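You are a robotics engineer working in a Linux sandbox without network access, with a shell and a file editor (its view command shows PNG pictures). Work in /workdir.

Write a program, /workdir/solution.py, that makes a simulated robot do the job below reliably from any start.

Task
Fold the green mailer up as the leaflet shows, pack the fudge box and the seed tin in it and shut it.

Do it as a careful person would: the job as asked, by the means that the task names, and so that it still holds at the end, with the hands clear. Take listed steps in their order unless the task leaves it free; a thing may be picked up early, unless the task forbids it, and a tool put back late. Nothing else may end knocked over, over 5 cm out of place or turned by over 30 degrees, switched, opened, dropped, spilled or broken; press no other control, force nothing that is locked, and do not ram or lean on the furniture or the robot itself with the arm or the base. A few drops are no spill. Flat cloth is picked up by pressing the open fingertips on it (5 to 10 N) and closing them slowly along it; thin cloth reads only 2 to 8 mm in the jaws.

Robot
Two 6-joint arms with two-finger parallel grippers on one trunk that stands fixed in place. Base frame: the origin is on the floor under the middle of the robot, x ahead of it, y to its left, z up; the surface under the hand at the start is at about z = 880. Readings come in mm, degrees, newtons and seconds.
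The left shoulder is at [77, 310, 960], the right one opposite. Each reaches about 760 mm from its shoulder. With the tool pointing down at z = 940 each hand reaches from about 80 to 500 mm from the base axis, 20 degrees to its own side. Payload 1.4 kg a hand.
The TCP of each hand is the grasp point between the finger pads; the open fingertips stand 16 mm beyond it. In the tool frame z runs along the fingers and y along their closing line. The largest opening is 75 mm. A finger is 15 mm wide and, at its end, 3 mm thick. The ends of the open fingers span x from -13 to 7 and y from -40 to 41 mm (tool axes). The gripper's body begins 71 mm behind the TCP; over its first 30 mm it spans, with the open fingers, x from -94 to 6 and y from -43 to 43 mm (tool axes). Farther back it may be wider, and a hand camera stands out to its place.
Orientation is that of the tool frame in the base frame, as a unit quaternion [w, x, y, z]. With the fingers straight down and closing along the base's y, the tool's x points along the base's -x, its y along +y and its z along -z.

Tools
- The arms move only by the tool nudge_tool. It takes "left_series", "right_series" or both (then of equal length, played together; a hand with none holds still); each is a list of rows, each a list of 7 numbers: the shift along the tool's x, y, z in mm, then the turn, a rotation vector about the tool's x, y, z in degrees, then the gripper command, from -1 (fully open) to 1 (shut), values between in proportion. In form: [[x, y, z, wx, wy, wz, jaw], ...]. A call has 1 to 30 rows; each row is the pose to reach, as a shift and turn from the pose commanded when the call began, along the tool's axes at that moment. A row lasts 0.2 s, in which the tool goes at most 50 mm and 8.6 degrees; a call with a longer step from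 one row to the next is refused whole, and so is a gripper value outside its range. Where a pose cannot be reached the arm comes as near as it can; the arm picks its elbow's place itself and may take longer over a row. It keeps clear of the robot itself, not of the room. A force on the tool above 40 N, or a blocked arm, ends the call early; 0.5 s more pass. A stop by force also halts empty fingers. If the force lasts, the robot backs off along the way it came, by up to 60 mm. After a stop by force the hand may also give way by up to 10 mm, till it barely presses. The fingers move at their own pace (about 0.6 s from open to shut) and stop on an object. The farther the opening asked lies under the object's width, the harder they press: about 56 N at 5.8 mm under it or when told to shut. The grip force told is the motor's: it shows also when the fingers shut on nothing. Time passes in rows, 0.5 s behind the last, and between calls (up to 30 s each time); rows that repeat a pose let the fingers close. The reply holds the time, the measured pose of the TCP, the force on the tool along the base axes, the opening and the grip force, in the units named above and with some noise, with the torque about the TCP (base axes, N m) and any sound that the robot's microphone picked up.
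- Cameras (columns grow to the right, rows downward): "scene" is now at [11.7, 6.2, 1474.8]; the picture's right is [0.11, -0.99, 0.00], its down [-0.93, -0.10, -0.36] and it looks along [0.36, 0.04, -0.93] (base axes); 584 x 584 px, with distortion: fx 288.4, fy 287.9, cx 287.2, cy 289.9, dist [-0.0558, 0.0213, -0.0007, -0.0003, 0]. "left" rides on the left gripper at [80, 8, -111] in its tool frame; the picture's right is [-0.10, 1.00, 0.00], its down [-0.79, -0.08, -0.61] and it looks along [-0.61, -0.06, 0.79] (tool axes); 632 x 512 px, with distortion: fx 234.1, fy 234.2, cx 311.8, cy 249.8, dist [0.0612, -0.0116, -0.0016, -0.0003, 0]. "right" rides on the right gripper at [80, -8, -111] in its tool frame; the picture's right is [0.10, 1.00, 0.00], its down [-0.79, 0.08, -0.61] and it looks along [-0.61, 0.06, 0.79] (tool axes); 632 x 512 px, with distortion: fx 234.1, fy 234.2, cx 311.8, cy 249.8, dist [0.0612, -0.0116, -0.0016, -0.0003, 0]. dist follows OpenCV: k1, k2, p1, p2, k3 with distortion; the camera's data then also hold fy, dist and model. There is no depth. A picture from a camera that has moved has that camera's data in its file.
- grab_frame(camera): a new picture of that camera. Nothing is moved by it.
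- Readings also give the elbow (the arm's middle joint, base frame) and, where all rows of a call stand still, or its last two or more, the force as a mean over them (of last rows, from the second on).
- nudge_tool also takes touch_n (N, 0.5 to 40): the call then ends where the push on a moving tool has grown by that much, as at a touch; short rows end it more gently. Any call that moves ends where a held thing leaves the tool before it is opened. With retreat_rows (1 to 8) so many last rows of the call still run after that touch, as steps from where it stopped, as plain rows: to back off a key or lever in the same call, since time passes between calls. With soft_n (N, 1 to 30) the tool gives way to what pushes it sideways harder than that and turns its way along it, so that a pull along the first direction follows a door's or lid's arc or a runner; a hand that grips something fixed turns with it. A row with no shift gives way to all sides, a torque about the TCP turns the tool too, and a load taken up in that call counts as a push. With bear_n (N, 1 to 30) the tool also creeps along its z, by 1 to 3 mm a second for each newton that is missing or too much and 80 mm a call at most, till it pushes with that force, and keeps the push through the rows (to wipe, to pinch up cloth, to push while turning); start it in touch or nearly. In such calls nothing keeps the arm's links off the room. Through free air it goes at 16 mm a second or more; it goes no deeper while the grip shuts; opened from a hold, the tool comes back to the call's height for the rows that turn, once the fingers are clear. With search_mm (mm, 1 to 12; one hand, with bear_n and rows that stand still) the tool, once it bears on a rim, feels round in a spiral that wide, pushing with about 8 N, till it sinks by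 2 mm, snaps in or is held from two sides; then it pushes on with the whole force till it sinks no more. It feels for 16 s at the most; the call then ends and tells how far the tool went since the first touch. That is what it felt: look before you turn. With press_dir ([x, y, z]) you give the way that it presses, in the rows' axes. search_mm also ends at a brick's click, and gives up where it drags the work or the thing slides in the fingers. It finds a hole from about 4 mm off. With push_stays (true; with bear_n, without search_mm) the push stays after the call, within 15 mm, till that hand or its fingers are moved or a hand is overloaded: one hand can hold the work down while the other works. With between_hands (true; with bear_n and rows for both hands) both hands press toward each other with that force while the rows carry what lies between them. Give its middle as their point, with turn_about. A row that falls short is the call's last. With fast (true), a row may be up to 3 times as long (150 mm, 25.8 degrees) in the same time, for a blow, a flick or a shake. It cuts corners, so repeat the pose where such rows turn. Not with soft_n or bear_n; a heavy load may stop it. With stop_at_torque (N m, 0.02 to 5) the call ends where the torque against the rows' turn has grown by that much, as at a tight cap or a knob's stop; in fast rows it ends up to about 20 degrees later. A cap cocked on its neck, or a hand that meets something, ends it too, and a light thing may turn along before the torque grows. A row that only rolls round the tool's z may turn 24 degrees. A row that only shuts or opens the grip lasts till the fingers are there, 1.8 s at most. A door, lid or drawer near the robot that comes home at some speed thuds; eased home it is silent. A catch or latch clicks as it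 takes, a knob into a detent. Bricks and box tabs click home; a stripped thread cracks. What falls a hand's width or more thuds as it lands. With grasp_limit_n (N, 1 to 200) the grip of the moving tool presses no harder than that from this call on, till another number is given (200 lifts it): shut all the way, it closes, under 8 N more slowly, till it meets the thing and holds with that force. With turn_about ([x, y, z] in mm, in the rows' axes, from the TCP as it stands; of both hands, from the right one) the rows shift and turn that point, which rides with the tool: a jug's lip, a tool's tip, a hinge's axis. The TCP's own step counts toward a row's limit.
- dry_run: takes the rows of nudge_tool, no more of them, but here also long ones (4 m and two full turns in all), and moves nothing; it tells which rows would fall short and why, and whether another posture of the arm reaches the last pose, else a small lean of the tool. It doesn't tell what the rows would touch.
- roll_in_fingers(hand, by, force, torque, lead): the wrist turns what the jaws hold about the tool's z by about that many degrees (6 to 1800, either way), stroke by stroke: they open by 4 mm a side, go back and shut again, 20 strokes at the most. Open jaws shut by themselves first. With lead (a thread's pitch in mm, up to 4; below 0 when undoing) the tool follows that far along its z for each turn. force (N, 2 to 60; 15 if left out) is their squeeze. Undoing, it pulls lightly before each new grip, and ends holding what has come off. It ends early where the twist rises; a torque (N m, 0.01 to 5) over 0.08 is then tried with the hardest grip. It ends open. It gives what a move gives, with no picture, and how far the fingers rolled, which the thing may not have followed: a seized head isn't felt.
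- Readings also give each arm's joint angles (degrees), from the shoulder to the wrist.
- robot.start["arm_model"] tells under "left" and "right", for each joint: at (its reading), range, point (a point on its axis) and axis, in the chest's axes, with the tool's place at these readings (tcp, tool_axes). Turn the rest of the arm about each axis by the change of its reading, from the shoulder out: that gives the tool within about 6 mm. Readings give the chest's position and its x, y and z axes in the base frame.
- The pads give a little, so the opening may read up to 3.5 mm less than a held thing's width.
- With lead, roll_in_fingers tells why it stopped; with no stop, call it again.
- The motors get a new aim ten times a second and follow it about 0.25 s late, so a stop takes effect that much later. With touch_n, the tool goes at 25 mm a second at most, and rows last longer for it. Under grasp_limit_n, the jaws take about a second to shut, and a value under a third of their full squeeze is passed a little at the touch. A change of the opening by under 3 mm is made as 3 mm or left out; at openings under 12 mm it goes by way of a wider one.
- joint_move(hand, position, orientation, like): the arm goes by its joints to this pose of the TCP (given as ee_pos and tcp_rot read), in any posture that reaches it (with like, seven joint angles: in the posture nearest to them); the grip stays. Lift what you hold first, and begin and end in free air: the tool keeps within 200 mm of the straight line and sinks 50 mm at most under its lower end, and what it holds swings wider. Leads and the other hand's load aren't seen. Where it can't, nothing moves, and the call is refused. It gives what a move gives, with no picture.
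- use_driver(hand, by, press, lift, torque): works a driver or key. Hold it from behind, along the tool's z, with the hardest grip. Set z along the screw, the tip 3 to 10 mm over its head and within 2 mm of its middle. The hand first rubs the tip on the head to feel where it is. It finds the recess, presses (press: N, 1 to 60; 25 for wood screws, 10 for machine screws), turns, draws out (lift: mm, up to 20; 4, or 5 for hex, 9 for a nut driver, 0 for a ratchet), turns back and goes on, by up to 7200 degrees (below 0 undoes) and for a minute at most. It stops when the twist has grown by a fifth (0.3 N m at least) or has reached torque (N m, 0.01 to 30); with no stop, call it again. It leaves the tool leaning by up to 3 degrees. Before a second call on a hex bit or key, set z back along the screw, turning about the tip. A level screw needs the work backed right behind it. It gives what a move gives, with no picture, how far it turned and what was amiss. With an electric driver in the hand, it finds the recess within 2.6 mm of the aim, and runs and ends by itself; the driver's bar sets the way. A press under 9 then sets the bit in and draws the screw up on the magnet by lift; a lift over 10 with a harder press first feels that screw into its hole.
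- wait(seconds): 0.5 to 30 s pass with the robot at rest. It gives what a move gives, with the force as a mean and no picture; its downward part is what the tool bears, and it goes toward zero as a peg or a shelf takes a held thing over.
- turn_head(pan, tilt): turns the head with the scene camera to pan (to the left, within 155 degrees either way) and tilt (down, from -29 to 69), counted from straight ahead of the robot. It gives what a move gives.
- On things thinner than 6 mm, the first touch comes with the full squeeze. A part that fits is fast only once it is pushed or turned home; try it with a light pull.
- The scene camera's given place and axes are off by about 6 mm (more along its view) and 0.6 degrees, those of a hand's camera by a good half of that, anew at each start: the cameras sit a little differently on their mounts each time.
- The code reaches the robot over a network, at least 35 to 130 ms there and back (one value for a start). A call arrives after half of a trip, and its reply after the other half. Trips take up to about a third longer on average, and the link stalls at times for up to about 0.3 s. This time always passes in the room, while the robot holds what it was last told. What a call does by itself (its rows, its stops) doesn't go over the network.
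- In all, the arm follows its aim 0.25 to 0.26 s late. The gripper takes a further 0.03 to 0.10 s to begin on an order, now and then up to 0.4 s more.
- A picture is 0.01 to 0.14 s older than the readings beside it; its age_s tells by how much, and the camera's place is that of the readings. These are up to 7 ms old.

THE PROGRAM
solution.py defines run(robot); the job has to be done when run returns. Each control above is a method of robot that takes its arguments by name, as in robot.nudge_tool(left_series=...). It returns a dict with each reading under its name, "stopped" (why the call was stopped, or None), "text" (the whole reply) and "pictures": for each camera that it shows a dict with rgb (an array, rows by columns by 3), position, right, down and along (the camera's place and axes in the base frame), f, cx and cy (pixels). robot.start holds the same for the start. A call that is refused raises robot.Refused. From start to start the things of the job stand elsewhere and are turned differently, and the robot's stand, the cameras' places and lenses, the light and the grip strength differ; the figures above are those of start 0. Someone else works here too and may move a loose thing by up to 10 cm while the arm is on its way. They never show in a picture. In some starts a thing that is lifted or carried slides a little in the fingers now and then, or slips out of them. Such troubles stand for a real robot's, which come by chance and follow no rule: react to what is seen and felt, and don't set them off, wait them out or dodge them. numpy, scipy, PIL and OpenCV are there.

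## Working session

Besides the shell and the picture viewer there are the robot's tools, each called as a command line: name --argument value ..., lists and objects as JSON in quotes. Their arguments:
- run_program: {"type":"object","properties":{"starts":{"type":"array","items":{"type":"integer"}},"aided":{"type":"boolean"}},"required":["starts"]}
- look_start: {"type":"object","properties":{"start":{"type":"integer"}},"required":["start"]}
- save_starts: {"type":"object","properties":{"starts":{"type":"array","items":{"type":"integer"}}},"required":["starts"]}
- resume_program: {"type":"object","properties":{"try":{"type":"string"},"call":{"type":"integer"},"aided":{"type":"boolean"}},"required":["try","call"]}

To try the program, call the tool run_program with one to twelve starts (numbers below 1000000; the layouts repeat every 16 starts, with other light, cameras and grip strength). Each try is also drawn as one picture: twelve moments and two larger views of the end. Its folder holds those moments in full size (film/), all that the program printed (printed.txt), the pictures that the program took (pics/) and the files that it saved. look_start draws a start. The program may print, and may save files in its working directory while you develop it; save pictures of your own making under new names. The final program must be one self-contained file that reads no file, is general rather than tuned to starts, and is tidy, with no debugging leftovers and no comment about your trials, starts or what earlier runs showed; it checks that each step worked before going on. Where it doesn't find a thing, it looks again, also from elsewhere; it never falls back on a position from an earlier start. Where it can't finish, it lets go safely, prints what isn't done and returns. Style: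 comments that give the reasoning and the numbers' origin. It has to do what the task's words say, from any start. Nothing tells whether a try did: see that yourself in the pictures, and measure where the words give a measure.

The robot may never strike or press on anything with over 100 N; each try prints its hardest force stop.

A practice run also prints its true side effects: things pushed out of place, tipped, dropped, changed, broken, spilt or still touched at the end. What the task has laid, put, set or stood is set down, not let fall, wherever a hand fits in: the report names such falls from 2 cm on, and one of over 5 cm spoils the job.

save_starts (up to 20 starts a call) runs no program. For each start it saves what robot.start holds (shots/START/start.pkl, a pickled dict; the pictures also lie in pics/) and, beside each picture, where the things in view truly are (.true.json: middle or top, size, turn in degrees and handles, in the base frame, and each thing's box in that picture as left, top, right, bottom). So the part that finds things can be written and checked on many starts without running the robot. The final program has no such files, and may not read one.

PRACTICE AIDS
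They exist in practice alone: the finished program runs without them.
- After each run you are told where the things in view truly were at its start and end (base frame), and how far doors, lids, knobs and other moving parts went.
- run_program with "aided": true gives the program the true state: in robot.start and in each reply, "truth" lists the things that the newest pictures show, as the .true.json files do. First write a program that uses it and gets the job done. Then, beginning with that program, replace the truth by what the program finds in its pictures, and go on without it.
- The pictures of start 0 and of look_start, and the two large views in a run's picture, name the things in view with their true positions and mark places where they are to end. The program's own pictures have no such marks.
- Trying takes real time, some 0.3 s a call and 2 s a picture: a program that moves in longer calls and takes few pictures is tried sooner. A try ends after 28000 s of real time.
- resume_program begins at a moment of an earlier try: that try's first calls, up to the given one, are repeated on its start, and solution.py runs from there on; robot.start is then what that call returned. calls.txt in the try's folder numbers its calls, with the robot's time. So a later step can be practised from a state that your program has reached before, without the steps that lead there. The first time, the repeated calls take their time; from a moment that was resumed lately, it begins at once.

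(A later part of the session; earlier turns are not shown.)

run_program --starts '[71,65,72,76,64,77,68,78,58,59,63,67]' --aided true

```text
start 71: the program ran to its end; ended at 552 s after 381 calls; force stops 0; side effects: none; picture: runs/078_start71/film.png
truly, at the start (base frame, mm): green mailer middle [334.0, 149.0, 741.0], turned -77.0 degrees; fudge box middle [591.0, -39.0, 759.0], turned 18.0 degrees; green mailer inside top [338.0, 150.0, 743.0], turned -77.0 degrees; seed tin middle [616.0, -136.0, 758.0], turned 11.0 degrees; green mailer front wall middle [238.0, 127.0, 741.0], turned to 0.0 degrees (shut 90.0, open 0.0); green mailer left front ear middle [208.0, 258.0, 741.0], turned to -0.0 degrees (shut 90.0, open 0.0); green mailer left outer wall middle [302.0, 286.0, 741.0], turned to 0.0 degrees (shut 90.0, open 0.0); green mailer back wall middle [431.0, 172.0, 741.0], turned to -0.0 degrees (shut 90.0, open 0.0); green mailer right front ear middle [270.0, -4.0, 741.0], turned to -0.0 degrees (shut 90.0, open 0.0); green mailer left wall top middle [294.0, 321.0, 741.0], turned to 0.0 degrees (shut 90.0, open 0.0); green mailer right outer wall middle [367.0, 12.0, 741.0], turned to 0.0 degrees (shut 90.0, open 0.0); green mailer left back ear middle [398.0, 303.0, 741.0], turned to 0.0 degrees (shut 90.0, open 0.0); green mailer left inner wall middle [286.0, 356.0, 741.0], turned to 0.0 degrees (shut 90.0, open 0.0); green mailer right wall top middle [375.0, -23.0, 741.0], turned to 0.0 degrees (shut 90.0, open 0.0); green mailer right back ear middle [460.0, 40.0, 741.0], turned to 0.0 degrees (shut 90.0, open 0.0); green mailer right inner wall middle [383.0, -57.0, 741.0], turned to 0.0 degrees (shut 90.0, open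 0.0)
truly, at the end (base frame, mm): green mailer middle [381.0, 51.0, 741.0], turned -98.0 degrees; green mailer right wall top middle [366.0, -53.0, 807.0], turned to 81.8 degrees (shut 90.0, open 0.0); green mailer left wall top middle [397.0, 155.0, 807.0], turned to 81.8 degrees (shut 90.0, open 0.0); green mailer left outer wall middle [397.0, 158.0, 774.0], turned to 89.6 degrees (shut 90.0, open 0.0); green mailer right outer wall middle [366.0, -56.0, 774.0], turned to 89.6 degrees (shut 90.0, open 0.0); green mailer left inner wall middle [396.0, 151.0, 775.0], turned to 97.5 degrees (shut 90.0, open 0.0); green mailer right inner wall middle [367.0, -49.0, 775.0], turned to 97.5 degrees (shut 90.0, open 0.0); green mailer right lid wing middle [368.0, -40.0, 780.0], turned to 103.2 degrees (shut 90.0, open 0.0); green mailer lid middle [382.0, 51.0, 804.0], turned to 90.9 degrees (shut 90.0, open 0.0); green mailer front wall middle [315.0, 61.0, 774.0], turned to 89.2 degrees (shut 90.0, open 0.0); green mailer tuck flap middle [318.0, 60.0, 773.0], turned to 88.7 degrees (shut 90.0, open 0.0); green mailer back wall middle [447.0, 41.0, 774.0], turned to 91.2 degrees (shut 90.0, open 0.0); gift board middle [603.0, -88.0, 744.0], turned 15.0 degrees
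truly, parts that move: green mailer front wall turns from 90 (shut) to 0 (open) degrees: 0 at the start, 0 to 151.6 on the way, 89.2 at the end; green mailer left front ear turns from 90 (shut) to 0 (open) degrees: -0 at the start, -46.2 to 172 on the way, 89.6 at the end; green mailer left outer wall turns from 90 (shut) to 0 (open) degrees: 0 at the start, -0.2 to 90.4 on the way, 89.6 at the end; green mailer back wall turns from 90 (shut) to 0 (open) degrees: -0 at the start, -0 to 91.2 on the way, 91.2 at the end; green mailer right front ear turns from 90 (shut) to 0 (open) degrees: -0 at the start, -46.2 to 156.5 on the way, 89.6 at the end; green mailer left wall top turns from 90 (shut) to 0 (open) degrees: 0 at the start, 0 to 99.1 on the way, 81.8 at the end; green mailer right outer wall turns from 90 (shut) to 0 (open) degrees: 0 at the start, -0.2 to 90.8 on the way, 89.6 at the end; green mailer left back ear turns from 90 (shut) to 0 (open) degrees: 0 at the start, -1.2 to 161.5 on the way, 89.6 at the end
pack the fudge box: the fudge box lies out of reach

start 65: the program ran to its end; ended at 440 s after 297 calls; force stops 0; side effects: fudge box was let fall 2 cm into its place; picture: runs/078_start65/film.png
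truly, at the start (base frame, mm): green mailer middle [369.0, 151.0, 741.0], turned -92.0 degrees; fudge box middle [481.0, -165.0, 759.0], turned -50.0 degrees; green mailer inside top [373.0, 151.0, 743.0], turned -92.0 degrees; seed tin middle [401.0, -225.0, 758.0], turned -57.0 degrees; coffee bean beaker middle [390.0, -600.0, 920.0], turned 90.0 degrees; sponge middle [535.0, -505.0, 896.0]; green mailer front wall middle [270.0, 154.0, 741.0], turned to 0.0 degrees (shut 90.0, open 0.0); green mailer right front ear middle [268.0, 19.0, 741.0], turned to -0.0 degrees (shut 90.0, open 0.0); green mailer right outer wall middle [365.0, 10.0, 741.0], turned to 0.0 degrees (shut 90.0, open 0.0); green mailer left front ear middle [275.0, 289.0, 741.0], turned to -0.0 degrees (shut 90.0, open 0.0); green mailer back wall middle [468.0, 149.0, 741.0], turned to -0.0 degrees (shut 90.0, open 0.0); green mailer left outer wall middle [373.0, 292.0, 741.0], turned to 0.0 degrees (shut 90.0, open 0.0); green mailer right wall top middle [364.0, -25.0, 741.0], turned to 0.0 degrees (shut 90.0, open 0.0); green mailer left wall top middle [374.0, 328.0, 741.0], turned to 0.0 degrees (shut 90.0, open 0.0); green mailer right back ear middle [463.0, 14.0, 741.0], turned to 0.0 degrees (shut 90.0, open 0.0); green mailer right inner wall middle [363.0, -61.0, 741.0], turned to 0.0 degrees (shut 90.0, open 0.0)
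truly, at the end (base frame, mm): green mailer middle [377.0, 102.0, 741.0], turned -83.0 degrees; fudge box middle [437.0, -86.0, 757.0], turned -53.0 degrees; green mailer inside top [381.0, 102.0, 743.0], turned -83.0 degrees; seed tin middle [401.0, -225.0, 758.0], turned -57.0 degrees; green mailer right lid wing middle [461.0, -10.0, 873.0], turned to 0.1 degrees (shut 90.0, open 0.0); green mailer left lid wing middle [433.0, 231.0, 873.0], turned to -5.5 degrees (shut 90.0, open 0.0); green mailer right wall top middle [390.0, -3.0, 807.0], turned to 81.2 degrees (shut 90.0, open 0.0); green mailer left wall top middle [363.0, 206.0, 807.0], turned to 80.7 degrees (shut 90.0, open 0.0); green mailer right outer wall middle [391.0, -6.0, 774.0], turned to 89.6 degrees (shut 90.0, open 0.0); green mailer right inner wall middle [390.0, 1.0, 776.0], turned to 98.1 degrees (shut 90.0, open 0.0); green mailer right back ear middle [427.0, 2.0, 773.0], turned to 89.6 degrees (shut 90.0, open 0.0); green mailer right front ear middle [354.0, -7.0, 773.0], turned to 89.6 degrees (shut 90.0, open 0.0); green mailer left front ear middle [327.0, 201.0, 773.0], turned to 89.6 degrees (shut 90.0, open 0.0); green mailer left outer wall middle [363.0, 209.0, 774.0], turned to 89.6 degrees (shut 90.0, open 0.0); gift board middle [441.0, -195.0, 744.0], turned -53.0 degrees; green mailer left inner wall middle [364.0, 202.0, 776.0], turned to 98.6 degrees (shut 90.0, open 0.0)
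truly, parts that move: green mailer front wall turns from 90 (shut) to 0 (open) degrees: 0 at the start, 0 to 155.6 on the way, 89.4 at the end; green mailer right front ear turns from 90 (shut) to 0 (open) degrees: -0 at the start, -56.5 to 156.1 on the way, 89.6 at the end; green mailer right outer wall turns from 90 (shut) to 0 (open) degrees: 0 at the start, 0 to 90.9 on the way, 89.6 at the end; green mailer left front ear turns from 90 (shut) to 0 (open) degrees: -0 at the start, -60.3 to 170.4 on the way, 89.6 at the end; green mailer back wall turns from 90 (shut) to 0 (open) degrees: -0 at the start, -0 to 89.4 on the way, 89.4 at the end; green mailer left outer wall turns from 90 (shut) to 0 (open) degrees: 0 at the start, 0 to 90.4 on the way, 89.6 at the end; green mailer right wall top turns from 90 (shut) to 0 (open) degrees: 0 at the start, -0.6 to 99.2 on the way, 81.2 at the end; green mailer left wall top turns from 90 (shut) to 0 (open) degrees: 0 at the start, 0 to 99.1 on the way, 80.7 at the end
pack the fudge box: the fudge box is not in the hand
pack the fudge box: the fudge box is not in the hand
pack the fudge box: the fudge box is not in the hand

start 72: the program ran to its end; ended at 558 s after 379 calls; force stops 0; side effects: none; picture: runs/078_start72/film.png
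truly, at the start (base frame, mm): green mailer middle [329.0, 183.0, 741.0], turned -98.0 degrees; fudge box middle [489.0, -236.0, 759.0], turned -169.0 degrees; green mailer inside top [333.0, 183.0, 743.0], turned -98.0 degrees; seed tin middle [475.0, -136.0, 758.0], turned -177.0 degrees; coffee bean beaker middle [340.0, -650.0, 920.0], turned 90.0 degrees; green mailer back wall middle [427.0, 170.0, 741.0], turned to -0.0 degrees (shut 90.0, open 0.0); sponge middle [485.0, -555.0, 896.0]; green mailer front wall middle [231.0, 196.0, 741.0], turned to 0.0 degrees (shut 90.0, open 0.0); green mailer right outer wall middle [310.0, 43.0, 741.0], turned to 0.0 degrees (shut 90.0, open 0.0); green mailer right back ear middle [408.0, 36.0, 741.0], turned to 0.0 degrees (shut 90.0, open 0.0); green mailer left outer wall middle [347.0, 323.0, 741.0], turned to 0.0 degrees (shut 90.0, open 0.0); green mailer left back ear middle [443.0, 304.0, 741.0], turned to 0.0 degrees (shut 90.0, open 0.0); green mailer lid middle [523.0, 157.0, 741.0], turned to 0.0 degrees (shut 90.0, open 0.0); green mailer right wall top middle [305.0, 8.0, 741.0], turned to 0.0 degrees (shut 90.0, open 0.0); green mailer right front ear middle [214.0, 62.0, 741.0], turned to -0.0 degrees (shut 90.0, open 0.0); green mailer left wall top middle [352.0, 358.0, 741.0], turned to 0.0 degrees (shut 90.0, open 0.0)
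truly, at the end (base frame, mm): green mailer middle [384.0, 55.0, 741.0], turned -96.0 degrees; green mailer left wall top middle [394.0, 159.0, 807.0], turned to 80.5 degrees (shut 90.0, open 0.0); green mailer right wall top middle [373.0, -50.0, 807.0], turned to 81.3 degrees (shut 90.0, open 0.0); green mailer left outer wall middle [394.0, 163.0, 774.0], turned to 89.7 degrees (shut 90.0, open 0.0); green mailer left inner wall middle [393.0, 156.0, 776.0], turned to 98.7 degrees (shut 90.0, open 0.0); green mailer right outer wall middle [373.0, -53.0, 774.0], turned to 89.6 degrees (shut 90.0, open 0.0); green mailer right inner wall middle [374.0, -46.0, 776.0], turned to 98.0 degrees (shut 90.0, open 0.0); green mailer right lid wing middle [374.0, -36.0, 780.0], turned to 103.2 degrees (shut 90.0, open 0.0); gift board middle [484.0, -186.0, 744.0], turned -173.0 degrees; green mailer lid middle [384.0, 55.0, 804.0], turned to 90.9 degrees (shut 90.0, open 0.0); green mailer front wall middle [317.0, 61.0, 774.0], turned to 89.2 degrees (shut 90.0, open 0.0); green mailer tuck flap middle [320.0, 61.0, 773.0], turned to 88.7 degrees (shut 90.0, open 0.0); green mailer back wall middle [449.0, 48.0, 774.0], turned to 91.2 degrees (shut 90.0, open 0.0); sponge middle [485.0, -555.0, 896.0]; green mailer leaflet middle [771.0, 78.0, 873.0], turned -87.0 degrees
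truly, parts that move: green mailer back wall turns from 90 (shut) to 0 (open) degrees: -0 at the start, -0 to 91.2 on the way, 91.2 at the end; green mailer front wall turns from 90 (shut) to 0 (open) degrees: 0 at the start, 0 to 152.7 on the way, 89.2 at the end; green mailer right outer wall turns from 90 (shut) to 0 (open) degrees: 0 at the start, -0.1 to 90.4 on the way, 89.6 at the end; green mailer right back ear turns from 90 (shut) to 0 (open) degrees: 0 at the start, -1.3 to 157.6 on the way, 89.6 at the end; green mailer left outer wall turns from 90 (shut) to 0 (open) degrees: 0 at the start, 0 to 90.4 on the way, 89.7 at the end; green mailer left back ear turns from 90 (shut) to 0 (open) degrees: 0 at the start, -1.1 to 162.4 on the way, 89.6 at the end; green mailer lid turns from 90 (shut) to 0 (open) degrees: 0 at the start, -7.9 to 90.9 on the way, 90.9 at the end; green mailer right wall top turns from 90 (shut) to 0 (open) degrees: 0 at the start, -0.4 to 96.7 on the way, 81.3 at the end

start 76: the program ran to its end; ended at 493 s after 343 calls; force stops 0; side effects: none; picture: runs/078_start76/film.png
truly, at the start (base frame, mm): green mailer middle [440.0, 82.0, 741.0], turned -68.0 degrees; fudge box middle [514.0, -257.0, 759.0], turned -104.0 degrees; green mailer inside top [444.0, 84.0, 743.0], turned -68.0 degrees; seed tin middle [419.0, -227.0, 758.0], turned -111.0 degrees; coffee bean beaker middle [390.0, -650.0, 920.0], turned 90.0 degrees; green mailer left front ear middle [299.0, 171.0, 741.0], turned to -0.0 degrees (shut 90.0, open 0.0); green mailer front wall middle [348.0, 46.0, 741.0], turned to 0.0 degrees (shut 90.0, open 0.0); sponge middle [535.0, -555.0, 896.0]; green mailer left outer wall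 middle [387.0, 213.0, 741.0], turned to 0.0 degrees (shut 90.0, open 0.0); green mailer left wall top middle [374.0, 246.0, 741.0], turned to 0.0 degrees (shut 90.0, open 0.0); green mailer left inner wall middle [361.0, 279.0, 741.0], turned to 0.0 degrees (shut 90.0, open 0.0); green mailer left back ear middle [480.0, 244.0, 741.0], turned to 0.0 degrees (shut 90.0, open 0.0); green mailer back wall middle [532.0, 119.0, 741.0], turned to -0.0 degrees (shut 90.0, open 0.0); green mailer right front ear middle [399.0, -79.0, 741.0], turned to -0.0 degrees (shut 90.0, open 0.0); green mailer right outer wall middle [492.0, -48.0, 741.0], turned to 0.0 degrees (shut 90.0, open 0.0); green mailer right wall top middle [506.0, -82.0, 741.0], turned to 0.0 degrees (shut 90.0, open 0.0)
truly, at the end (base frame, mm): green mailer middle [374.0, 51.0, 741.0], turned -95.0 degrees; green mailer left wall top middle [384.0, 156.0, 807.0], turned to 80.9 degrees (shut 90.0, open 0.0); green mailer right wall top middle [364.0, -53.0, 807.0], turned to 81.1 degrees (shut 90.0, open 0.0); green mailer left outer wall middle [384.0, 159.0, 774.0], turned to 89.6 degrees (shut 90.0, open 0.0); green mailer left inner wall middle [383.0, 152.0, 776.0], turned to 98.4 degrees (shut 90.0, open 0.0); green mailer right outer wall middle [364.0, -57.0, 774.0], turned to 89.6 degrees (shut 90.0, open 0.0); green mailer right inner wall middle [364.0, -50.0, 776.0], turned to 98.2 degrees (shut 90.0, open 0.0); green mailer right lid wing middle [365.0, -40.0, 780.0], turned to 103.2 degrees (shut 90.0, open 0.0); gift board middle [467.0, -242.0, 744.0], turned -107.0 degrees; green mailer lid middle [374.0, 51.0, 804.0], turned to 90.9 degrees (shut 90.0, open 0.0); green mailer front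 wall middle [307.0, 58.0, 774.0], turned to 89.2 degrees (shut 90.0, open 0.0); green mailer tuck flap middle [310.0, 57.0, 773.0], turned to 88.8 degrees (shut 90.0, open 0.0); green mailer back wall middle [439.0, 45.0, 774.0], turned to 91.2 degrees (shut 90.0, open 0.0); sponge middle [535.0, -555.0, 896.0]
truly, parts that move: green mailer left front ear turns from 90 (shut) to 0 (open) degrees: -0 at the start, -8.1 to 172 on the way, 89.6 at the end; green mailer front wall turns from 90 (shut) to 0 (open) degrees: 0 at the start, 0 to 138.8 on the way, 89.2 at the end; green mailer left outer wall turns from 90 (shut) to 0 (open) degrees: 0 at the start, 0 to 90.4 on the way, 89.6 at the end; green mailer left wall top turns from 90 (shut) to 0 (open) degrees: 0 at the start, 0 to 99 on the way, 80.9 at the end; green mailer left inner wall turns from 90 (shut) to 0 (open) degrees: 0 at the start, 0 to 109.9 on the way, 98.4 at the end; green mailer left back ear turns from 90 (shut) to 0 (open) degrees: 0 at the start, -1.4 to 161 on the way, 89.6 at the end; green mailer back wall turns from 90 (shut) to 0 (open) degrees: -0 at the start, -0 to 91.2 on the way, 91.2 at the end; green mailer right front ear turns from 90 (shut) to 0 (open) degrees: -0 at the start, -8.1 to 156.7 on the way, 89.6 at the end

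start 64: the program ran to its end; ended at 494 s after 341 calls; force stops 0; side effects: none; picture: runs/078_start64/film.png
truly, at the start (base frame, mm): green mailer middle [352.0, 92.0, 741.0], turned -76.0 degrees; fudge box middle [465.0, -228.0, 759.0], turned 94.0 degrees; green mailer inside top [356.0, 93.0, 743.0], turned -76.0 degrees; seed tin middle [565.0, -226.0, 758.0], turned 87.0 degrees; coffee bean beaker middle [390.0, -600.0, 920.0], turned 90.0 degrees; green mailer front wall middle [257.0, 67.0, 741.0], turned to 0.0 degrees (shut 90.0, open 0.0); green mailer left outer wall middle [317.0, 229.0, 741.0], turned to 0.0 degrees (shut 90.0, open 0.0); green mailer back wall middle [448.0, 117.0, 741.0], turned to -0.0 degrees (shut 90.0, open 0.0); green mailer left front ear middle [224.0, 198.0, 741.0], turned to -0.0 degrees (shut 90.0, open 0.0); green mailer right outer wall middle [388.0, -44.0, 741.0], turned to 0.0 degrees (shut 90.0, open 0.0); green mailer left wall top middle [308.0, 263.0, 741.0], turned to 0.0 degrees (shut 90.0, open 0.0); green mailer right front ear middle [291.0, -63.0, 741.0], turned to -0.0 degrees (shut 90.0, open 0.0); green mailer left back ear middle [413.0, 247.0, 741.0], turned to 0.0 degrees (shut 90.0, open 0.0); green mailer right wall top middle [397.0, -79.0, 741.0], turned to 0.0 degrees (shut 90.0, open 0.0); green mailer right back ear middle [481.0, -14.0, 741.0], turned to 0.0 degrees (shut 90.0, open 0.0); green mailer left inner wall middle [299.0, 298.0, 741.0], turned to 0.0 degrees (shut 90.0, open 0.0)
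truly, at the end (base frame, mm): green mailer middle [380.0, 55.0, 741.0], turned -95.0 degrees; green mailer left wall top middle [390.0, 160.0, 807.0], turned to 80.9 degrees (shut 90.0, open 0.0); green mailer right wall top middle [371.0, -50.0, 807.0], turned to 81.7 degrees (shut 90.0, open 0.0); green mailer left outer wall middle [390.0, 163.0, 774.0], turned to 89.6 degrees (shut 90.0, open 0.0); green mailer left inner wall middle [389.0, 156.0, 776.0], turned to 98.4 degrees (shut 90.0, open 0.0); green mailer right outer wall middle [371.0, -53.0, 774.0], turned to 89.6 degrees (shut 90.0, open 0.0); green mailer right inner wall middle [372.0, -46.0, 775.0], turned to 97.6 degrees (shut 90.0, open 0.0); green mailer right lid wing middle [372.0, -36.0, 780.0], turned to 103.2 degrees (shut 90.0, open 0.0); gift board middle [515.0, -227.0, 744.0], turned 91.0 degrees; green mailer lid middle [381.0, 55.0, 804.0], turned to 90.9 degrees (shut 90.0, open 0.0); green mailer front wall middle [314.0, 61.0, 774.0], turned to 89.2 degrees (shut 90.0, open 0.0); green mailer tuck flap middle [317.0, 60.0, 773.0], turned to 88.7 degrees (shut 90.0, open 0.0); green mailer back wall middle [446.0, 49.0, 774.0], turned to 91.2 degrees (shut 90.0, open 0.0); sponge middle [535.0, -505.0, 896.0]; coffee bean beaker middle [390.0, -600.0, 920.0], turned 90.0 degrees
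truly, parts that move: green mailer front wall turns from 90 (shut) to 0 (open) degrees: 0 at the start, 0 to 154.1 on the way, 89.2 at the end; green mailer left outer wall turns from 90 (shut) to 0 (open) degrees: 0 at the start, 0 to 90.4 on the way, 89.6 at the end; green mailer back wall turns from 90 (shut) to 0 (open) degrees: -0 at the start, -0 to 91.2 on the way, 91.2 at the end; green mailer left front ear turns from 90 (shut) to 0 (open) degrees: -0 at the start, -55.3 to 172 on the way, 89.6 at the end; green mailer right outer wall turns from 90 (shut) to 0 (open) degrees: 0 at the start, -0.1 to 91.4 on the way, 89.6 at the end; green mailer left wall top turns from 90 (shut) to 0 (open) degrees: 0 at the start, 0 to 99.1 on the way, 80.9 at the end; green mailer right front ear turns from 90 (shut) to 0 (open) degrees: -0 at the start, -55.3 to 155.3 on the way, 89.6 at the end; green mailer left back ear turns from 90 (shut) to 0 (open) degrees: 0 at the start, -1.4 to 161.1 on the way, 89.6 at the end

start 77: the program ran to its end; ended at 521 s after 344 calls; force stops 0; side effects: none; picture: runs/078_start77/film.png
truly, at the start (base frame, mm): green mailer middle [466.0, 217.0, 741.0], turned -88.0 degrees; fudge box middle [380.0, -173.0, 759.0], turned 16.0 degrees; green mailer inside top [470.0, 217.0, 743.0], turned -88.0 degrees; seed tin middle [402.0, -271.0, 758.0], turned 9.0 degrees; green mailer front wall middle [367.0, 213.0, 741.0], turned to 0.0 degrees (shut 90.0, open 0.0); green mailer right front ear middle [373.0, 78.0, 741.0], turned to -0.0 degrees (shut 90.0, open 0.0); green mailer left front ear middle [363.0, 347.0, 741.0], turned to -0.0 degrees (shut 90.0, open 0.0); gift board middle [391.0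, -222.0, 744.0], turned 13.0 degrees; green mailer right outer wall middle [471.0, 76.0, 741.0], turned to 0.0 degrees (shut 90.0, open 0.0); green mailer left outer wall middle [460.0, 357.0, 741.0], turned to 0.0 degrees (shut 90.0, open 0.0); green mailer right wall top middle [473.0, 40.0, 741.0], turned to 0.0 degrees (shut 90.0, open 0.0); green mailer left wall top middle [459.0, 393.0, 741.0], turned to 0.0 degrees (shut 90.0, open 0.0); green mailer back wall middle [565.0, 220.0, 741.0], turned to -0.0 degrees (shut 90.0, open 0.0); green mailer right inner wall middle [474.0, 5.0, 741.0], turned to 0.0 degrees (shut 90.0, open 0.0); green mailer left inner wall middle [457.0, 429.0, 741.0], turned to 0.0 degrees (shut 90.0, open 0.0); green mailer right back ear middle [569.0, 86.0, 741.0], turned to 0.0 degrees (shut 90.0, open 0.0)
truly, at the end (base frame, mm): green mailer middle [373.0, 55.0, 741.0], turned -96.0 degrees; green mailer left wall top middle [384.0, 160.0, 807.0], turned to 80.7 degrees (shut 90.0, open 0.0); green mailer right wall top middle [362.0, -49.0, 807.0], turned to 81.5 degrees (shut 90.0, open 0.0); green mailer left outer wall middle [384.0, 163.0, 774.0], turned to 89.6 degrees (shut 90.0, open 0.0); green mailer left inner wall middle [383.0, 156.0, 776.0], turned to 98.5 degrees (shut 90.0, open 0.0); green mailer right outer wall middle [362.0, -53.0, 774.0], turned to 89.6 degrees (shut 90.0, open 0.0); green mailer right inner wall middle [363.0, -45.0, 775.0], turned to 97.8 degrees (shut 90.0, open 0.0); gift board middle [392.0, -225.0, 744.0], turned 12.0 degrees; green mailer right lid wing middle [363.0, -36.0, 780.0], turned to 103.2 degrees (shut 90.0, open 0.0); green mailer lid middle [373.0, 55.0, 804.0],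 turned to 90.9 degrees (shut 90.0, open 0.0); green mailer front wall middle [306.0, 62.0, 774.0], turned to 89.2 degrees (shut 90.0, open 0.0); green mailer tuck flap middle [309.0, 62.0, 773.0], turned to 88.8 degrees (shut 90.0, open 0.0); green mailer back wall middle [439.0, 49.0, 774.0], turned to 91.2 degrees (shut 90.0, open 0.0); sponge middle [585.0, -505.0, 896.0]
truly, parts that move: green mailer front wall turns from 90 (shut) to 0 (open) degrees: 0 at the start, 0 to 154.6 on the way, 89.2 at the end; green mailer right front ear turns from 90 (shut) to 0 (open) degrees: -0 at the start, -56.6 to 156.6 on the way, 89.6 at the end; green mailer left front ear turns from 90 (shut) to 0 (open) degrees: -0 at the start, -56.6 to 172 on the way, 89.6 at the end; green mailer right outer wall turns from 90 (shut) to 0 (open) degrees: 0 at the start, -0.1 to 90.4 on the way, 89.6 at the end; green mailer left outer wall turns from 90 (shut) to 0 (open) degrees: 0 at the start, 0 to 90.4 on the way, 89.6 at the end; green mailer right wall top turns from 90 (shut) to 0 (open) degrees: 0 at the start, -0.6 to 98.9 on the way, 81.5 at the end; green mailer left wall top turns from 90 (shut) to 0 (open) degrees: 0 at the start, 0 to 99.1 on the way, 80.7 at the end; green mailer back wall turns from 90 (shut) to 0 (open) degrees: -0 at the start, -0 to 91.2 on the way, 91.2 at the end

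start 68: the program ran to its end; ended at 343 s after 234 calls; force stops 0; side effects: none; picture: runs/078_start68/film.png
truly, at the start (base frame, mm): green mailer middle [484.0, 166.0, 741.0], turned -62.0 degrees; fudge box middle [507.0, -293.0, 759.0], turned 24.0 degrees; green mailer inside top [487.0, 168.0, 743.0], turned -62.0 degrees; seed tin middle [543.0, -386.0, 758.0], turned 17.0 degrees; coffee bean beaker middle [440.0, -700.0, 920.0], turned 90.0 degrees; sponge middle [585.0, -605.0, 896.0]; green mailer left inner wall middle [385.0, 353.0, 741.0], turned to 0.0 degrees (shut 90.0, open 0.0); green mailer left wall top middle [401.0, 322.0, 741.0], turned to 0.0 degrees (shut 90.0, open 0.0); green mailer left outer wall middle [418.0, 290.0, 741.0], turned to 0.0 degrees (shut 90.0, open 0.0); green mailer left front ear middle [335.0, 239.0, 741.0], turned to -0.0 degrees (shut 90.0, open 0.0); gift board middle [525.0, -340.0, 744.0], turned 21.0 degrees; green mailer left back ear middle [507.0, 331.0, 741.0], turned to 0.0 degrees (shut 90.0, open 0.0); green mailer left lid wing middle [602.0, 365.0, 741.0], turned to 0.0 degrees (shut 90.0, open 0.0); green mailer front wall middle [397.0, 120.0, 741.0], turned to 0.0 degrees (shut 90.0, open 0.0)
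truly, at the end (base frame, mm): green mailer middle [428.0, 105.0, 798.0], turned 2.0 degrees; fudge box middle [507.0, -293.0, 759.0], turned 24.0 degrees; green mailer inside top [428.0, 108.0, 795.0], turned 2.0 degrees; seed tin middle [543.0, -386.0, 758.0], turned 17.0 degrees; green mailer front wall middle [428.0, 90.0, 878.0], turned to 73.2 degrees (shut 90.0, open 0.0); green mailer left front ear middle [323.0, 108.0, 858.0], turned to 90.5 degrees (shut 90.0, open 0.0); green mailer right front ear middle [533.0, 116.0, 858.0], turned to 88.6 degrees (shut 90.0, open 0.0); green mailer left outer wall middle [287.0, 100.0, 798.0], turned to 1.2 degrees (shut 90.0, open 0.0); green mailer left lid wing middle [300.0, 267.0, 751.0], turned to 12.2 degrees (shut 90.0, open 0.0); green mailer right outer wall middle [558.0, 130.0, 810.0], turned to 45.4 degrees (shut 90.0, open 0.0); green mailer tuck flap middle [417.0, 364.0, 742.0], turned to 0.8 degrees (shut 90.0, open 0.0); green mailer lid middle [421.0, 270.0, 745.0], turned to -7.6 degrees (shut 90.0, open 0.0); green mailer right wall top middle [581.0, 153.0, 824.0], turned to 20.1 degrees (shut 90.0, open 0.0); green mailer right inner wall middle [562.0, 176.0, 839.0], turned to 62.0 degrees (shut 90.0, open 0.0); green mailer left wall top middle [251.0, 99.0, 799.0], turned to -0.0 degrees (shut 90.0, open 0.0); green mailer left back ear middle [318.0, 165.0, 775.0], turned to 84.9 degrees (shut 90.0, open 0.0)
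truly, parts that move: green mailer left inner wall turns from 90 (shut) to 0 (open) degrees: 0 at the start, 0 to 0 on the way, -0 at the end; green mailer left wall top turns from 90 (shut) to 0 (open) degrees: 0 at the start, 0 to 0 on the way, -0 at the end; green mailer left outer wall turns from 90 (shut) to 0 (open) degrees: 0 at the start, -0.3 to 10.7 on the way, 1.2 at the end; green mailer left front ear turns from 90 (shut) to 0 (open) degrees: -0 at the start, -1.3 to 172 on the way, 90.5 at the end; green mailer left back ear turns from 90 (shut) to 0 (open) degrees: 0 at the start, -1.6 to 157.7 on the way, 84.9 at the end; green mailer left lid wing turns from 90 (shut) to 0 (open) degrees: 0 at the start, 0 to 23 on the way, 12.2 at the end; green mailer front wall turns from 90 (shut) to 0 (open) degrees: 0 at the start, 0 to 126.8 on the way, 73.2 at the end; green mailer back wall turns from 90 (shut) to 0 (open) degrees: -0 at the start, -0 to 86.1 on the way, 62.8 at the end
lock the right side: the tabs do not click
lock the right side: the right hand cannot reach
lock the right side: there is no free way for the left hand

start 78: the program ran to its end; ended at 579 s after 398 calls; force stops 0; side effects: none; picture: runs/078_start78/film.png
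truly, at the start (base frame, mm): green mailer middle [367.0, 2.0, 741.0], turned -93.0 degrees; fudge box middle [516.0, -264.0, 759.0], turned 18.0 degrees; green mailer inside top [371.0, 1.0, 743.0], turned -93.0 degrees; seed tin middle [542.0, -361.0, 758.0], turned 11.0 degrees; green mailer front wall middle [268.0, 7.0, 741.0], turned to 0.0 degrees (shut 90.0, open 0.0); green mailer left front ear middle [277.0, 142.0, 741.0], turned to -0.0 degrees (shut 90.0, open 0.0); green mailer left outer wall middle [375.0, 142.0, 741.0], turned to 0.0 degrees (shut 90.0, open 0.0); green mailer left wall top middle [377.0, 178.0, 741.0], turned to 0.0 degrees (shut 90.0, open 0.0); green mailer left inner wall middle [379.0, 213.0, 741.0], turned to 0.0 degrees (shut 90.0, open 0.0); green mailer right front ear middle [262.0, -127.0, 741.0], turned to -0.0 degrees (shut 90.0, open 0.0); green mailer back wall middle [466.0, -4.0, 741.0], turned to -0.0 degrees (shut 90.0, open 0.0); green mailer left back ear middle [472.0, 131.0, 741.0], turned to 0.0 degrees (shut 90.0, open 0.0); coffee bean beaker middle [440.0, -700.0, 920.0], turned 90.0 degrees; green mailer right outer wall middle [359.0, -139.0, 741.0], turned to 0.0 degrees (shut 90.0, open 0.0); green mailer right wall top middle [357.0, -175.0, 741.0], turned to 0.0 degrees (shut 90.0, open 0.0); green mailer right back ear middle [457.0, -139.0, 741.0], turned to 0.0 degrees (shut 90.0, open 0.0)
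truly, at the end (base frame, mm): green mailer middle [375.0, 55.0, 741.0], turned -96.0 degrees; green mailer left wall top middle [386.0, 159.0, 807.0], turned to 80.7 degrees (shut 90.0, open 0.0); green mailer right wall top middle [364.0, -50.0, 807.0], turned to 81.6 degrees (shut 90.0, open 0.0); green mailer left outer wall middle [387.0, 163.0, 774.0], turned to 89.6 degrees (shut 90.0, open 0.0); green mailer left inner wall middle [386.0, 155.0, 776.0], turned to 98.5 degrees (shut 90.0, open 0.0); green mailer right outer wall middle [363.0, -53.0, 774.0], turned to 89.6 degrees (shut 90.0, open 0.0); green mailer right inner wall middle [364.0, -46.0, 775.0], turned to 97.7 degrees (shut 90.0, open 0.0); green mailer right lid wing middle [365.0, -36.0, 780.0], turned to 103.2 degrees (shut 90.0, open 0.0); green mailer lid middle [375.0, 55.0, 804.0], turned to 90.9 degrees (shut 90.0, open 0.0); green mailer front wall middle [308.0, 62.0, 774.0], turned to 89.2 degrees (shut 90.0, open 0.0); green mailer tuck flap middle [311.0, 62.0, 773.0], turned to 88.8 degrees (shut 90.0, open 0.0); green mailer back wall middle [440.0, 48.0, 774.0], turned to 91.2 degrees (shut 90.0, open 0.0); gift board middle [530.0, -313.0, 744.0], turned 15.0 degrees
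truly, parts that move: green mailer front wall turns from 90 (shut) to 0 (open) degrees: 0 at the start, 0 to 152.8 on the way, 89.2 at the end; green mailer left front ear turns from 90 (shut) to 0 (open) degrees: -0 at the start, -50.6 to 172 on the way, 89.6 at the end; green mailer left outer wall turns from 90 (shut) to 0 (open) degrees: 0 at the start, 0 to 90.4 on the way, 89.6 at the end; green mailer left wall top turns from 90 (shut) to 0 (open) degrees: 0 at the start, 0 to 99.1 on the way, 80.7 at the end; green mailer left inner wall turns from 90 (shut) to 0 (open) degrees: 0 at the start, 0 to 108.2 on the way, 98.5 at the end; green mailer right front ear turns from 90 (shut) to 0 (open) degrees: -0 at the start, -50.6 to 156 on the way, 89.6 at the end; green mailer back wall turns from 90 (shut) to 0 (open) degrees: -0 at the start, -0 to 91.2 on the way, 91.2 at the end; green mailer left back ear turns from 90 (shut) to 0 (open) degrees: 0 at the start, -1.5 to 155.8 on the way, 89.6 at the end

start 58: the program ran to its end; ended at 511 s after 347 calls; force stops 0; side effects: none; picture: runs/078_start58/film.png
truly, at the start (base frame, mm): green mailer middle [365.0, 118.0, 741.0], turned -105.0 degrees; fudge box middle [465.0, -172.0, 759.0], turned -11.0 degrees; green mailer inside top [369.0, 117.0, 743.0], turned -105.0 degrees; seed tin middle [441.0, -269.0, 758.0], turned -18.0 degrees; coffee bean beaker middle [440.0, -600.0, 920.0], turned 90.0 degrees; green mailer front wall middle [270.0, 143.0, 741.0], turned to 0.0 degrees (shut 90.0, open 0.0); green mailer right outer wall middle [330.0, -18.0, 741.0], turned to 0.0 degrees (shut 90.0, open 0.0); green mailer right front ear middle [237.0, 12.0, 741.0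], turned to -0.0 degrees (shut 90.0, open 0.0); green mailer back wall middle [461.0, 93.0, 741.0], turned to -0.0 degrees (shut 90.0, open 0.0); green mailer right wall top middle [320.0, -53.0, 741.0], turned to 0.0 degrees (shut 90.0, open 0.0); green mailer right back ear middle [426.0, -37.0, 741.0], turned to 0.0 degrees (shut 90.0, open 0.0); sponge middle [585.0, -505.0, 896.0]; green mailer right inner wall middle [311.0, -87.0, 741.0], turned to 0.0 degrees (shut 90.0, open 0.0); green mailer left outer wall middle [401.0, 255.0, 741.0], turned to 0.0 degrees (shut 90.0, open 0.0); green mailer left front ear middle [305.0, 273.0, 741.0], turned to -0.0 degrees (shut 90.0, open 0.0); green mailer left wall top middle [410.0, 289.0, 741.0], turned to 0.0 degrees (shut 90.0, open 0.0)
truly, at the end (base frame, mm): green mailer middle [375.0, 52.0, 741.0], turned -95.0 degrees; green mailer left wall top middle [384.0, 157.0, 807.0], turned to 80.7 degrees (shut 90.0, open 0.0); green mailer right wall top middle [367.0, -53.0, 807.0], turned to 82.2 degrees (shut 90.0, open 0.0); green mailer left outer wall middle [384.0, 160.0, 774.0], turned to 89.6 degrees (shut 90.0, open 0.0); green mailer left inner wall middle [384.0, 153.0, 776.0], turned to 98.6 degrees (shut 90.0, open 0.0); green mailer right outer wall middle [366.0, -56.0, 774.0], turned to 89.6 degrees (shut 90.0, open 0.0); green mailer right inner wall middle [367.0, -49.0, 775.0], turned to 97.1 degrees (shut 90.0, open 0.0); green mailer right lid wing middle [368.0, -39.0, 780.0], turned to 103.2 degrees (shut 90.0, open 0.0); gift board middle [456.0, -221.0, 744.0], turned -15.0 degrees; green mailer lid middle [376.0, 52.0, 804.0], turned to 90.9 degrees (shut 90.0, open 0.0); green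 mailer front wall middle [309.0, 58.0, 774.0], turned to 89.2 degrees (shut 90.0, open 0.0); green mailer tuck flap middle [312.0, 58.0, 773.0], turned to 88.8 degrees (shut 90.0, open 0.0); green mailer back wall middle [441.0, 47.0, 774.0], turned to 91.2 degrees (shut 90.0, open 0.0); sponge middle [585.0, -505.0, 896.0]
truly, parts that move: green mailer front wall turns from 90 (shut) to 0 (open) degrees: 0 at the start, 0 to 152.9 on the way, 89.2 at the end; green mailer right outer wall turns from 90 (shut) to 0 (open) degrees: 0 at the start, -0.4 to 90.4 on the way, 89.6 at the end; green mailer right front ear turns from 90 (shut) to 0 (open) degrees: -0 at the start, -51.3 to 156.2 on the way, 89.6 at the end; green mailer back wall turns from 90 (shut) to 0 (open) degrees: -0 at the start, -0 to 91.2 on the way, 91.2 at the end; green mailer right wall top turns from 90 (shut) to 0 (open) degrees: 0 at the start, -0.5 to 99.3 on the way, 82.2 at the end; green mailer right back ear turns from 90 (shut) to 0 (open) degrees: 0 at the start, -1.4 to 159.5 on the way, 89.6 at the end; green mailer right inner wall turns from 90 (shut) to 0 (open) degrees: 0 at the start, 0 to 106.7 on the way, 97.1 at the end; green mailer left outer wall turns from 90 (shut) to 0 (open) degrees: 0 at the start, 0 to 90.4 on the way, 89.6 at the end

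start 59: the program ran to its end; ended at 508 s after 342 calls; force stops 0; side effects: none; picture: runs/078_start59/film.png
truly, at the start (base frame, mm): green mailer middle [336.0, 166.0, 741.0], turned -106.0 degrees; fudge box middle [569.0, -320.0, 759.0], turned -125.0 degrees; green mailer inside top [340.0, 165.0, 743.0], turned -106.0 degrees; seed tin middle [490.0, -259.0, 758.0], turned -132.0 degrees; coffee bean beaker middle [390.0, -700.0, 920.0], turned 90.0 degrees; sponge middle [535.0, -605.0, 896.0]; green mailer front wall middle [241.0, 193.0, 741.0], turned to 0.0 degrees (shut 90.0, open 0.0); green mailer right outer wall middle [298.0, 30.0, 741.0], turned to 0.0 degrees (shut 90.0, open 0.0); green mailer right front ear middle [205.0, 63.0, 741.0], turned to -0.0 degrees (shut 90.0, open 0.0); green mailer back wall middle [432.0, 139.0, 741.0], turned to -0.0 degrees (shut 90.0, open 0.0); green mailer right wall top middle [288.0, -4.0, 741.0], turned to 0.0 degrees (shut 90.0, open 0.0); green mailer right back ear middle [393.0, 9.0, 741.0], turned to 0.0 degrees (shut 90.0, open 0.0); green mailer right inner wall middle [278.0, -38.0, 741.0], turned to 0.0 degrees (shut 90.0, open 0.0); green mailer left outer wall middle [375.0, 302.0, 741.0], turned to 0.0 degrees (shut 90.0, open 0.0); green mailer left front ear middle [279.0, 322.0, 741.0], turned to -0.0 degrees (shut 90.0, open 0.0); green mailer left back ear middle [467.0, 269.0, 741.0], turned to 0.0 degrees (shut 90.0, open 0.0)
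truly, at the end (base frame, mm): green mailer middle [374.0, 51.0, 741.0], turned -96.0 degrees; green mailer left wall top middle [384.0, 156.0, 807.0], turned to 80.5 degrees (shut 90.0, open 0.0); green mailer right wall top middle [363.0, -54.0, 807.0], turned to 81.4 degrees (shut 90.0, open 0.0); green mailer left outer wall middle [385.0, 159.0, 774.0], turned to 89.7 degrees (shut 90.0, open 0.0); green mailer left inner wall middle [384.0, 152.0, 776.0], turned to 98.8 degrees (shut 90.0, open 0.0); green mailer right outer wall middle [363.0, -57.0, 774.0], turned to 89.6 degrees (shut 90.0, open 0.0); green mailer right inner wall middle [364.0, -50.0, 775.0], turned to 97.9 degrees (shut 90.0, open 0.0); green mailer right lid wing middle [364.0, -40.0, 780.0], turned to 103.2 degrees (shut 90.0, open 0.0); green mailer lid middle [374.0, 51.0, 804.0], turned to 90.9 degrees (shut 90.0, open 0.0); green mailer front wall middle [307.0, 58.0, 774.0], turned to 89.2 degrees (shut 90.0, open 0.0); green mailer tuck flap middle [310.0, 57.0, 773.0], turned to 88.8 degrees (shut 90.0, open 0.0); gift board middle [530.0, -289.0, 744.0], turned -128.0 degrees; green mailer back wall middle [439.0, 44.0, 774.0], turned to 91.2 degrees (shut 90.0, open 0.0)
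truly, parts that move: green mailer front wall turns from 90 (shut) to 0 (open) degrees: 0 at the start, 0 to 151.2 on the way, 89.2 at the end; green mailer right outer wall turns from 90 (shut) to 0 (open) degrees: 0 at the start, -0.1 to 90.7 on the way, 89.6 at the end; green mailer right front ear turns from 90 (shut) to 0 (open) degrees: -0 at the start, -45 to 156.8 on the way, 89.6 at the end; green mailer back wall turns from 90 (shut) to 0 (open) degrees: -0 at the start, -0 to 91.2 on the way, 91.2 at the end; green mailer right wall top turns from 90 (shut) to 0 (open) degrees: 0 at the start, -0.5 to 99.3 on the way, 81.4 at the end; green mailer right back ear turns from 90 (shut) to 0 (open) degrees: 0 at the start, -1.9 to 159.2 on the way, 89.6 at the end; green mailer right inner wall turns from 90 (shut) to 0 (open) degrees: 0 at the start, 0 to 107.5 on the way, 97.9 at the end; green mailer left outer wall turns from 90 (shut) to 0 (open) degrees: 0 at the start, 0 to 90.4 on the way, 89.7 at the end

start 63: the program ran to its end; ended at 508 s after 350 calls; force stops 0; side effects: none; picture: runs/078_start63/film.png
truly, at the start (base frame, mm): green mailer middle [346.0, 95.0, 741.0], turned -83.0 degrees; fudge box middle [601.0, -256.0, 759.0], turned -129.0 degrees; green mailer inside top [350.0, 96.0, 743.0], turned -83.0 degrees; seed tin middle [527.0, -189.0, 758.0], turned -136.0 degrees; coffee bean beaker middle [440.0, -600.0, 920.0], turned 90.0 degrees; green mailer front wall middle [248.0, 83.0, 741.0], turned to 0.0 degrees (shut 90.0, open 0.0); green mailer left outer wall middle [329.0, 235.0, 741.0], turned to 0.0 degrees (shut 90.0, open 0.0); green mailer left front ear middle [232.0, 217.0, 741.0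], turned to -0.0 degrees (shut 90.0, open 0.0); green mailer back wall middle [444.0, 107.0, 741.0], turned to -0.0 degrees (shut 90.0, open 0.0); sponge middle [585.0, -505.0, 896.0]; green mailer left wall top middle [324.0, 271.0, 741.0], turned to 0.0 degrees (shut 90.0, open 0.0); green mailer left back ear middle [426.0, 241.0, 741.0], turned to 0.0 degrees (shut 90.0, open 0.0); green mailer right outer wall middle [363.0, -45.0, 741.0], turned to 0.0 degrees (shut 90.0, open 0.0); green mailer right front ear middle [265.0, -51.0, 741.0], turned to -0.0 degrees (shut 90.0, open 0.0); green mailer left inner wall middle [320.0, 306.0, 741.0], turned to 0.0 degrees (shut 90.0, open 0.0); green mailer right back ear middle [459.0, -27.0, 741.0], turned to 0.0 degrees (shut 90.0, open 0.0)
truly, at the end (base frame, mm): green mailer middle [378.0, 51.0, 741.0], turned -96.0 degrees; green mailer left wall top middle [390.0, 156.0, 807.0], turned to 80.0 degrees (shut 90.0, open 0.0); green mailer right wall top middle [366.0, -53.0, 807.0], turned to 81.4 degrees (shut 90.0, open 0.0); green mailer left outer wall middle [391.0, 159.0, 774.0], turned to 89.7 degrees (shut 90.0, open 0.0); green mailer left inner wall middle [390.0, 152.0, 776.0], turned to 99.3 degrees (shut 90.0, open 0.0); green mailer right outer wall middle [366.0, -57.0, 774.0], turned to 89.6 degrees (shut 90.0, open 0.0); green mailer right inner wall middle [367.0, -50.0, 775.0], turned to 97.9 degrees (shut 90.0, open 0.0); green mailer right lid wing middle [368.0, -40.0, 780.0], turned to 103.2 degrees (shut 90.0, open 0.0); green mailer lid middle [379.0, 51.0, 804.0], turned to 90.9 degrees (shut 90.0, open 0.0); gift board middle [564.0, -223.0, 744.0], turned -132.0 degrees; green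 mailer front wall middle [312.0, 59.0, 774.0], turned to 89.2 degrees (shut 90.0, open 0.0); green mailer tuck flap middle [315.0, 58.0, 773.0], turned to 88.8 degrees (shut 90.0, open 0.0); green mailer back wall middle [444.0, 44.0, 774.0], turned to 91.2 degrees (shut 90.0, open 0.0); sponge middle [585.0, -505.0, 896.0]
truly, parts that move: green mailer front wall turns from 90 (shut) to 0 (open) degrees: 0 at the start, 0 to 152.6 on the way, 89.2 at the end; green mailer left outer wall turns from 90 (shut) to 0 (open) degrees: 0 at the start, 0 to 90.4 on the way, 89.7 at the end; green mailer left front ear turns from 90 (shut) to 0 (open) degrees: -0 at the start, -49.9 to 172 on the way, 89.6 at the end; green mailer back wall turns from 90 (shut) to 0 (open) degrees: -0 at the start, -0 to 91.2 on the way, 91.2 at the end; green mailer left wall top turns from 90 (shut) to 0 (open) degrees: 0 at the start, 0 to 99.1 on the way, 80 at the end; green mailer left back ear turns from 90 (shut) to 0 (open) degrees: 0 at the start, -1.2 to 157.9 on the way, 89.6 at the end; green mailer right outer wall turns from 90 (shut) to 0 (open) degrees: 0 at the start, -0.1 to 90.8 on the way, 89.6 at the end; green mailer right front ear turns from 90 (shut) to 0 (open) degrees: -0 at the start, -49.9 to 155.5 on the way, 89.6 at the end

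start 67: the program ran to its end; ended at 569 s after 373 calls; force stops 0; side effects: none; picture: runs/078_start67/film.png
truly, at the start (base frame, mm): green mailer middle [331.0, 84.0, 741.0], turned -59.0 degrees; fudge box middle [416.0, -285.0, 759.0], turned 120.0 degrees; green mailer inside top [335.0, 86.0, 743.0], turned -59.0 degrees; seed tin middle [505.0, -240.0, 758.0], turned 113.0 degrees; coffee bean beaker middle [340.0, -650.0, 920.0], turned 90.0 degrees; sponge middle [485.0, -555.0, 896.0]; green mailer back wall middle [416.0, 135.0, 741.0], turned to -0.0 degrees (shut 90.0, open 0.0); green mailer front wall middle [247.0, 33.0, 741.0], turned to 0.0 degrees (shut 90.0, open 0.0); green mailer left outer wall middle [258.0, 204.0, 741.0], turned to 0.0 degrees (shut 90.0, open 0.0); green mailer right outer wall middle [404.0, -37.0, 741.0], turned to 0.0 degrees (shut 90.0, open 0.0); green mailer left back ear middle [345.0, 250.0, 741.0], turned to 0.0 degrees (shut 90.0, open 0.0); green mailer left front ear middle [178.0, 149.0, 741.0], turned to -0.0 degrees (shut 90.0, open 0.0); green mailer left wall top middle [240.0, 235.0, 741.0], turned to 0.0 degrees (shut 90.0, open 0.0); green mailer right back ear middle [485.0, 19.0, 741.0], turned to 0.0 degrees (shut 90.0, open 0.0); green mailer right front ear middle [318.0, -82.0, 741.0], turned to -0.0 degrees (shut 90.0, open 0.0); green mailer right wall top middle [423.0, -67.0, 741.0], turned to 0.0 degrees (shut 90.0, open 0.0)
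truly, at the end (base frame, mm): green mailer middle [375.0, 49.0, 741.0], turned -97.0 degrees; green mailer left wall top middle [387.0, 154.0, 807.0], turned to 80.9 degrees (shut 90.0, open 0.0); green mailer right wall top middle [362.0, -55.0, 807.0], turned to 82.4 degrees (shut 90.0, open 0.0); green mailer left outer wall middle [388.0, 157.0, 774.0], turned to 89.6 degrees (shut 90.0, open 0.0); green mailer left inner wall middle [387.0, 150.0, 776.0], turned to 98.4 degrees (shut 90.0, open 0.0); green mailer right outer wall middle [361.0, -58.0, 774.0], turned to 89.6 degrees (shut 90.0, open 0.0); green mailer right inner wall middle [362.0, -51.0, 775.0], turned to 96.9 degrees (shut 90.0, open 0.0); green mailer right lid wing middle [363.0, -41.0, 780.0], turned to 103.2 degrees (shut 90.0, open 0.0); gift board middle [460.0, -263.0, 744.0], turned 117.0 degrees; green mailer lid middle [375.0, 49.0, 804.0], turned to 90.9 degrees (shut 90.0, open 0.0); green mailer front wall middle [308.0, 58.0, 774.0], turned to 89.2 degrees (shut 90.0, open 0.0); green mailer tuck flap middle [311.0, 57.0, 773.0], turned to 88.7 degrees (shut 90.0, open 0.0); green mailer back wall middle [440.0, 41.0, 774.0], turned to 91.1 degrees (shut 90.0, open 0.0); sponge middle [485.0, -555.0, 896.0]; green mailer leaflet middle [763.0, 158.0, 873.0], turned -97.0 degrees
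truly, parts that move: green mailer back wall turns from 90 (shut) to 0 (open) degrees: -0 at the start, -0 to 91.2 on the way, 91.1 at the end; green mailer front wall turns from 90 (shut) to 0 (open) degrees: 0 at the start, 0 to 155 on the way, 89.2 at the end; green mailer left outer wall turns from 90 (shut) to 0 (open) degrees: 0 at the start, 0 to 90.4 on the way, 89.6 at the end; green mailer right outer wall turns from 90 (shut) to 0 (open) degrees: 0 at the start, -0.1 to 90.6 on the way, 89.6 at the end; green mailer left back ear turns from 90 (shut) to 0 (open) degrees: 0 at the start, -1.3 to 159.7 on the way, 89.6 at the end; green mailer left front ear turns from 90 (shut) to 0 (open) degrees: -0 at the start, -58.2 to 172 on the way, 89.6 at the end; green mailer left wall top turns from 90 (shut) to 0 (open) degrees: 0 at the start, 0 to 99 on the way, 80.9 at the end; green mailer right back ear turns from 90 (shut) to 0 (open) degrees: 0 at the start, -1.8 to 160.8 on the way, 89.6 at the end
raise the front wall: the blank lay too near and had to be slid out first
```

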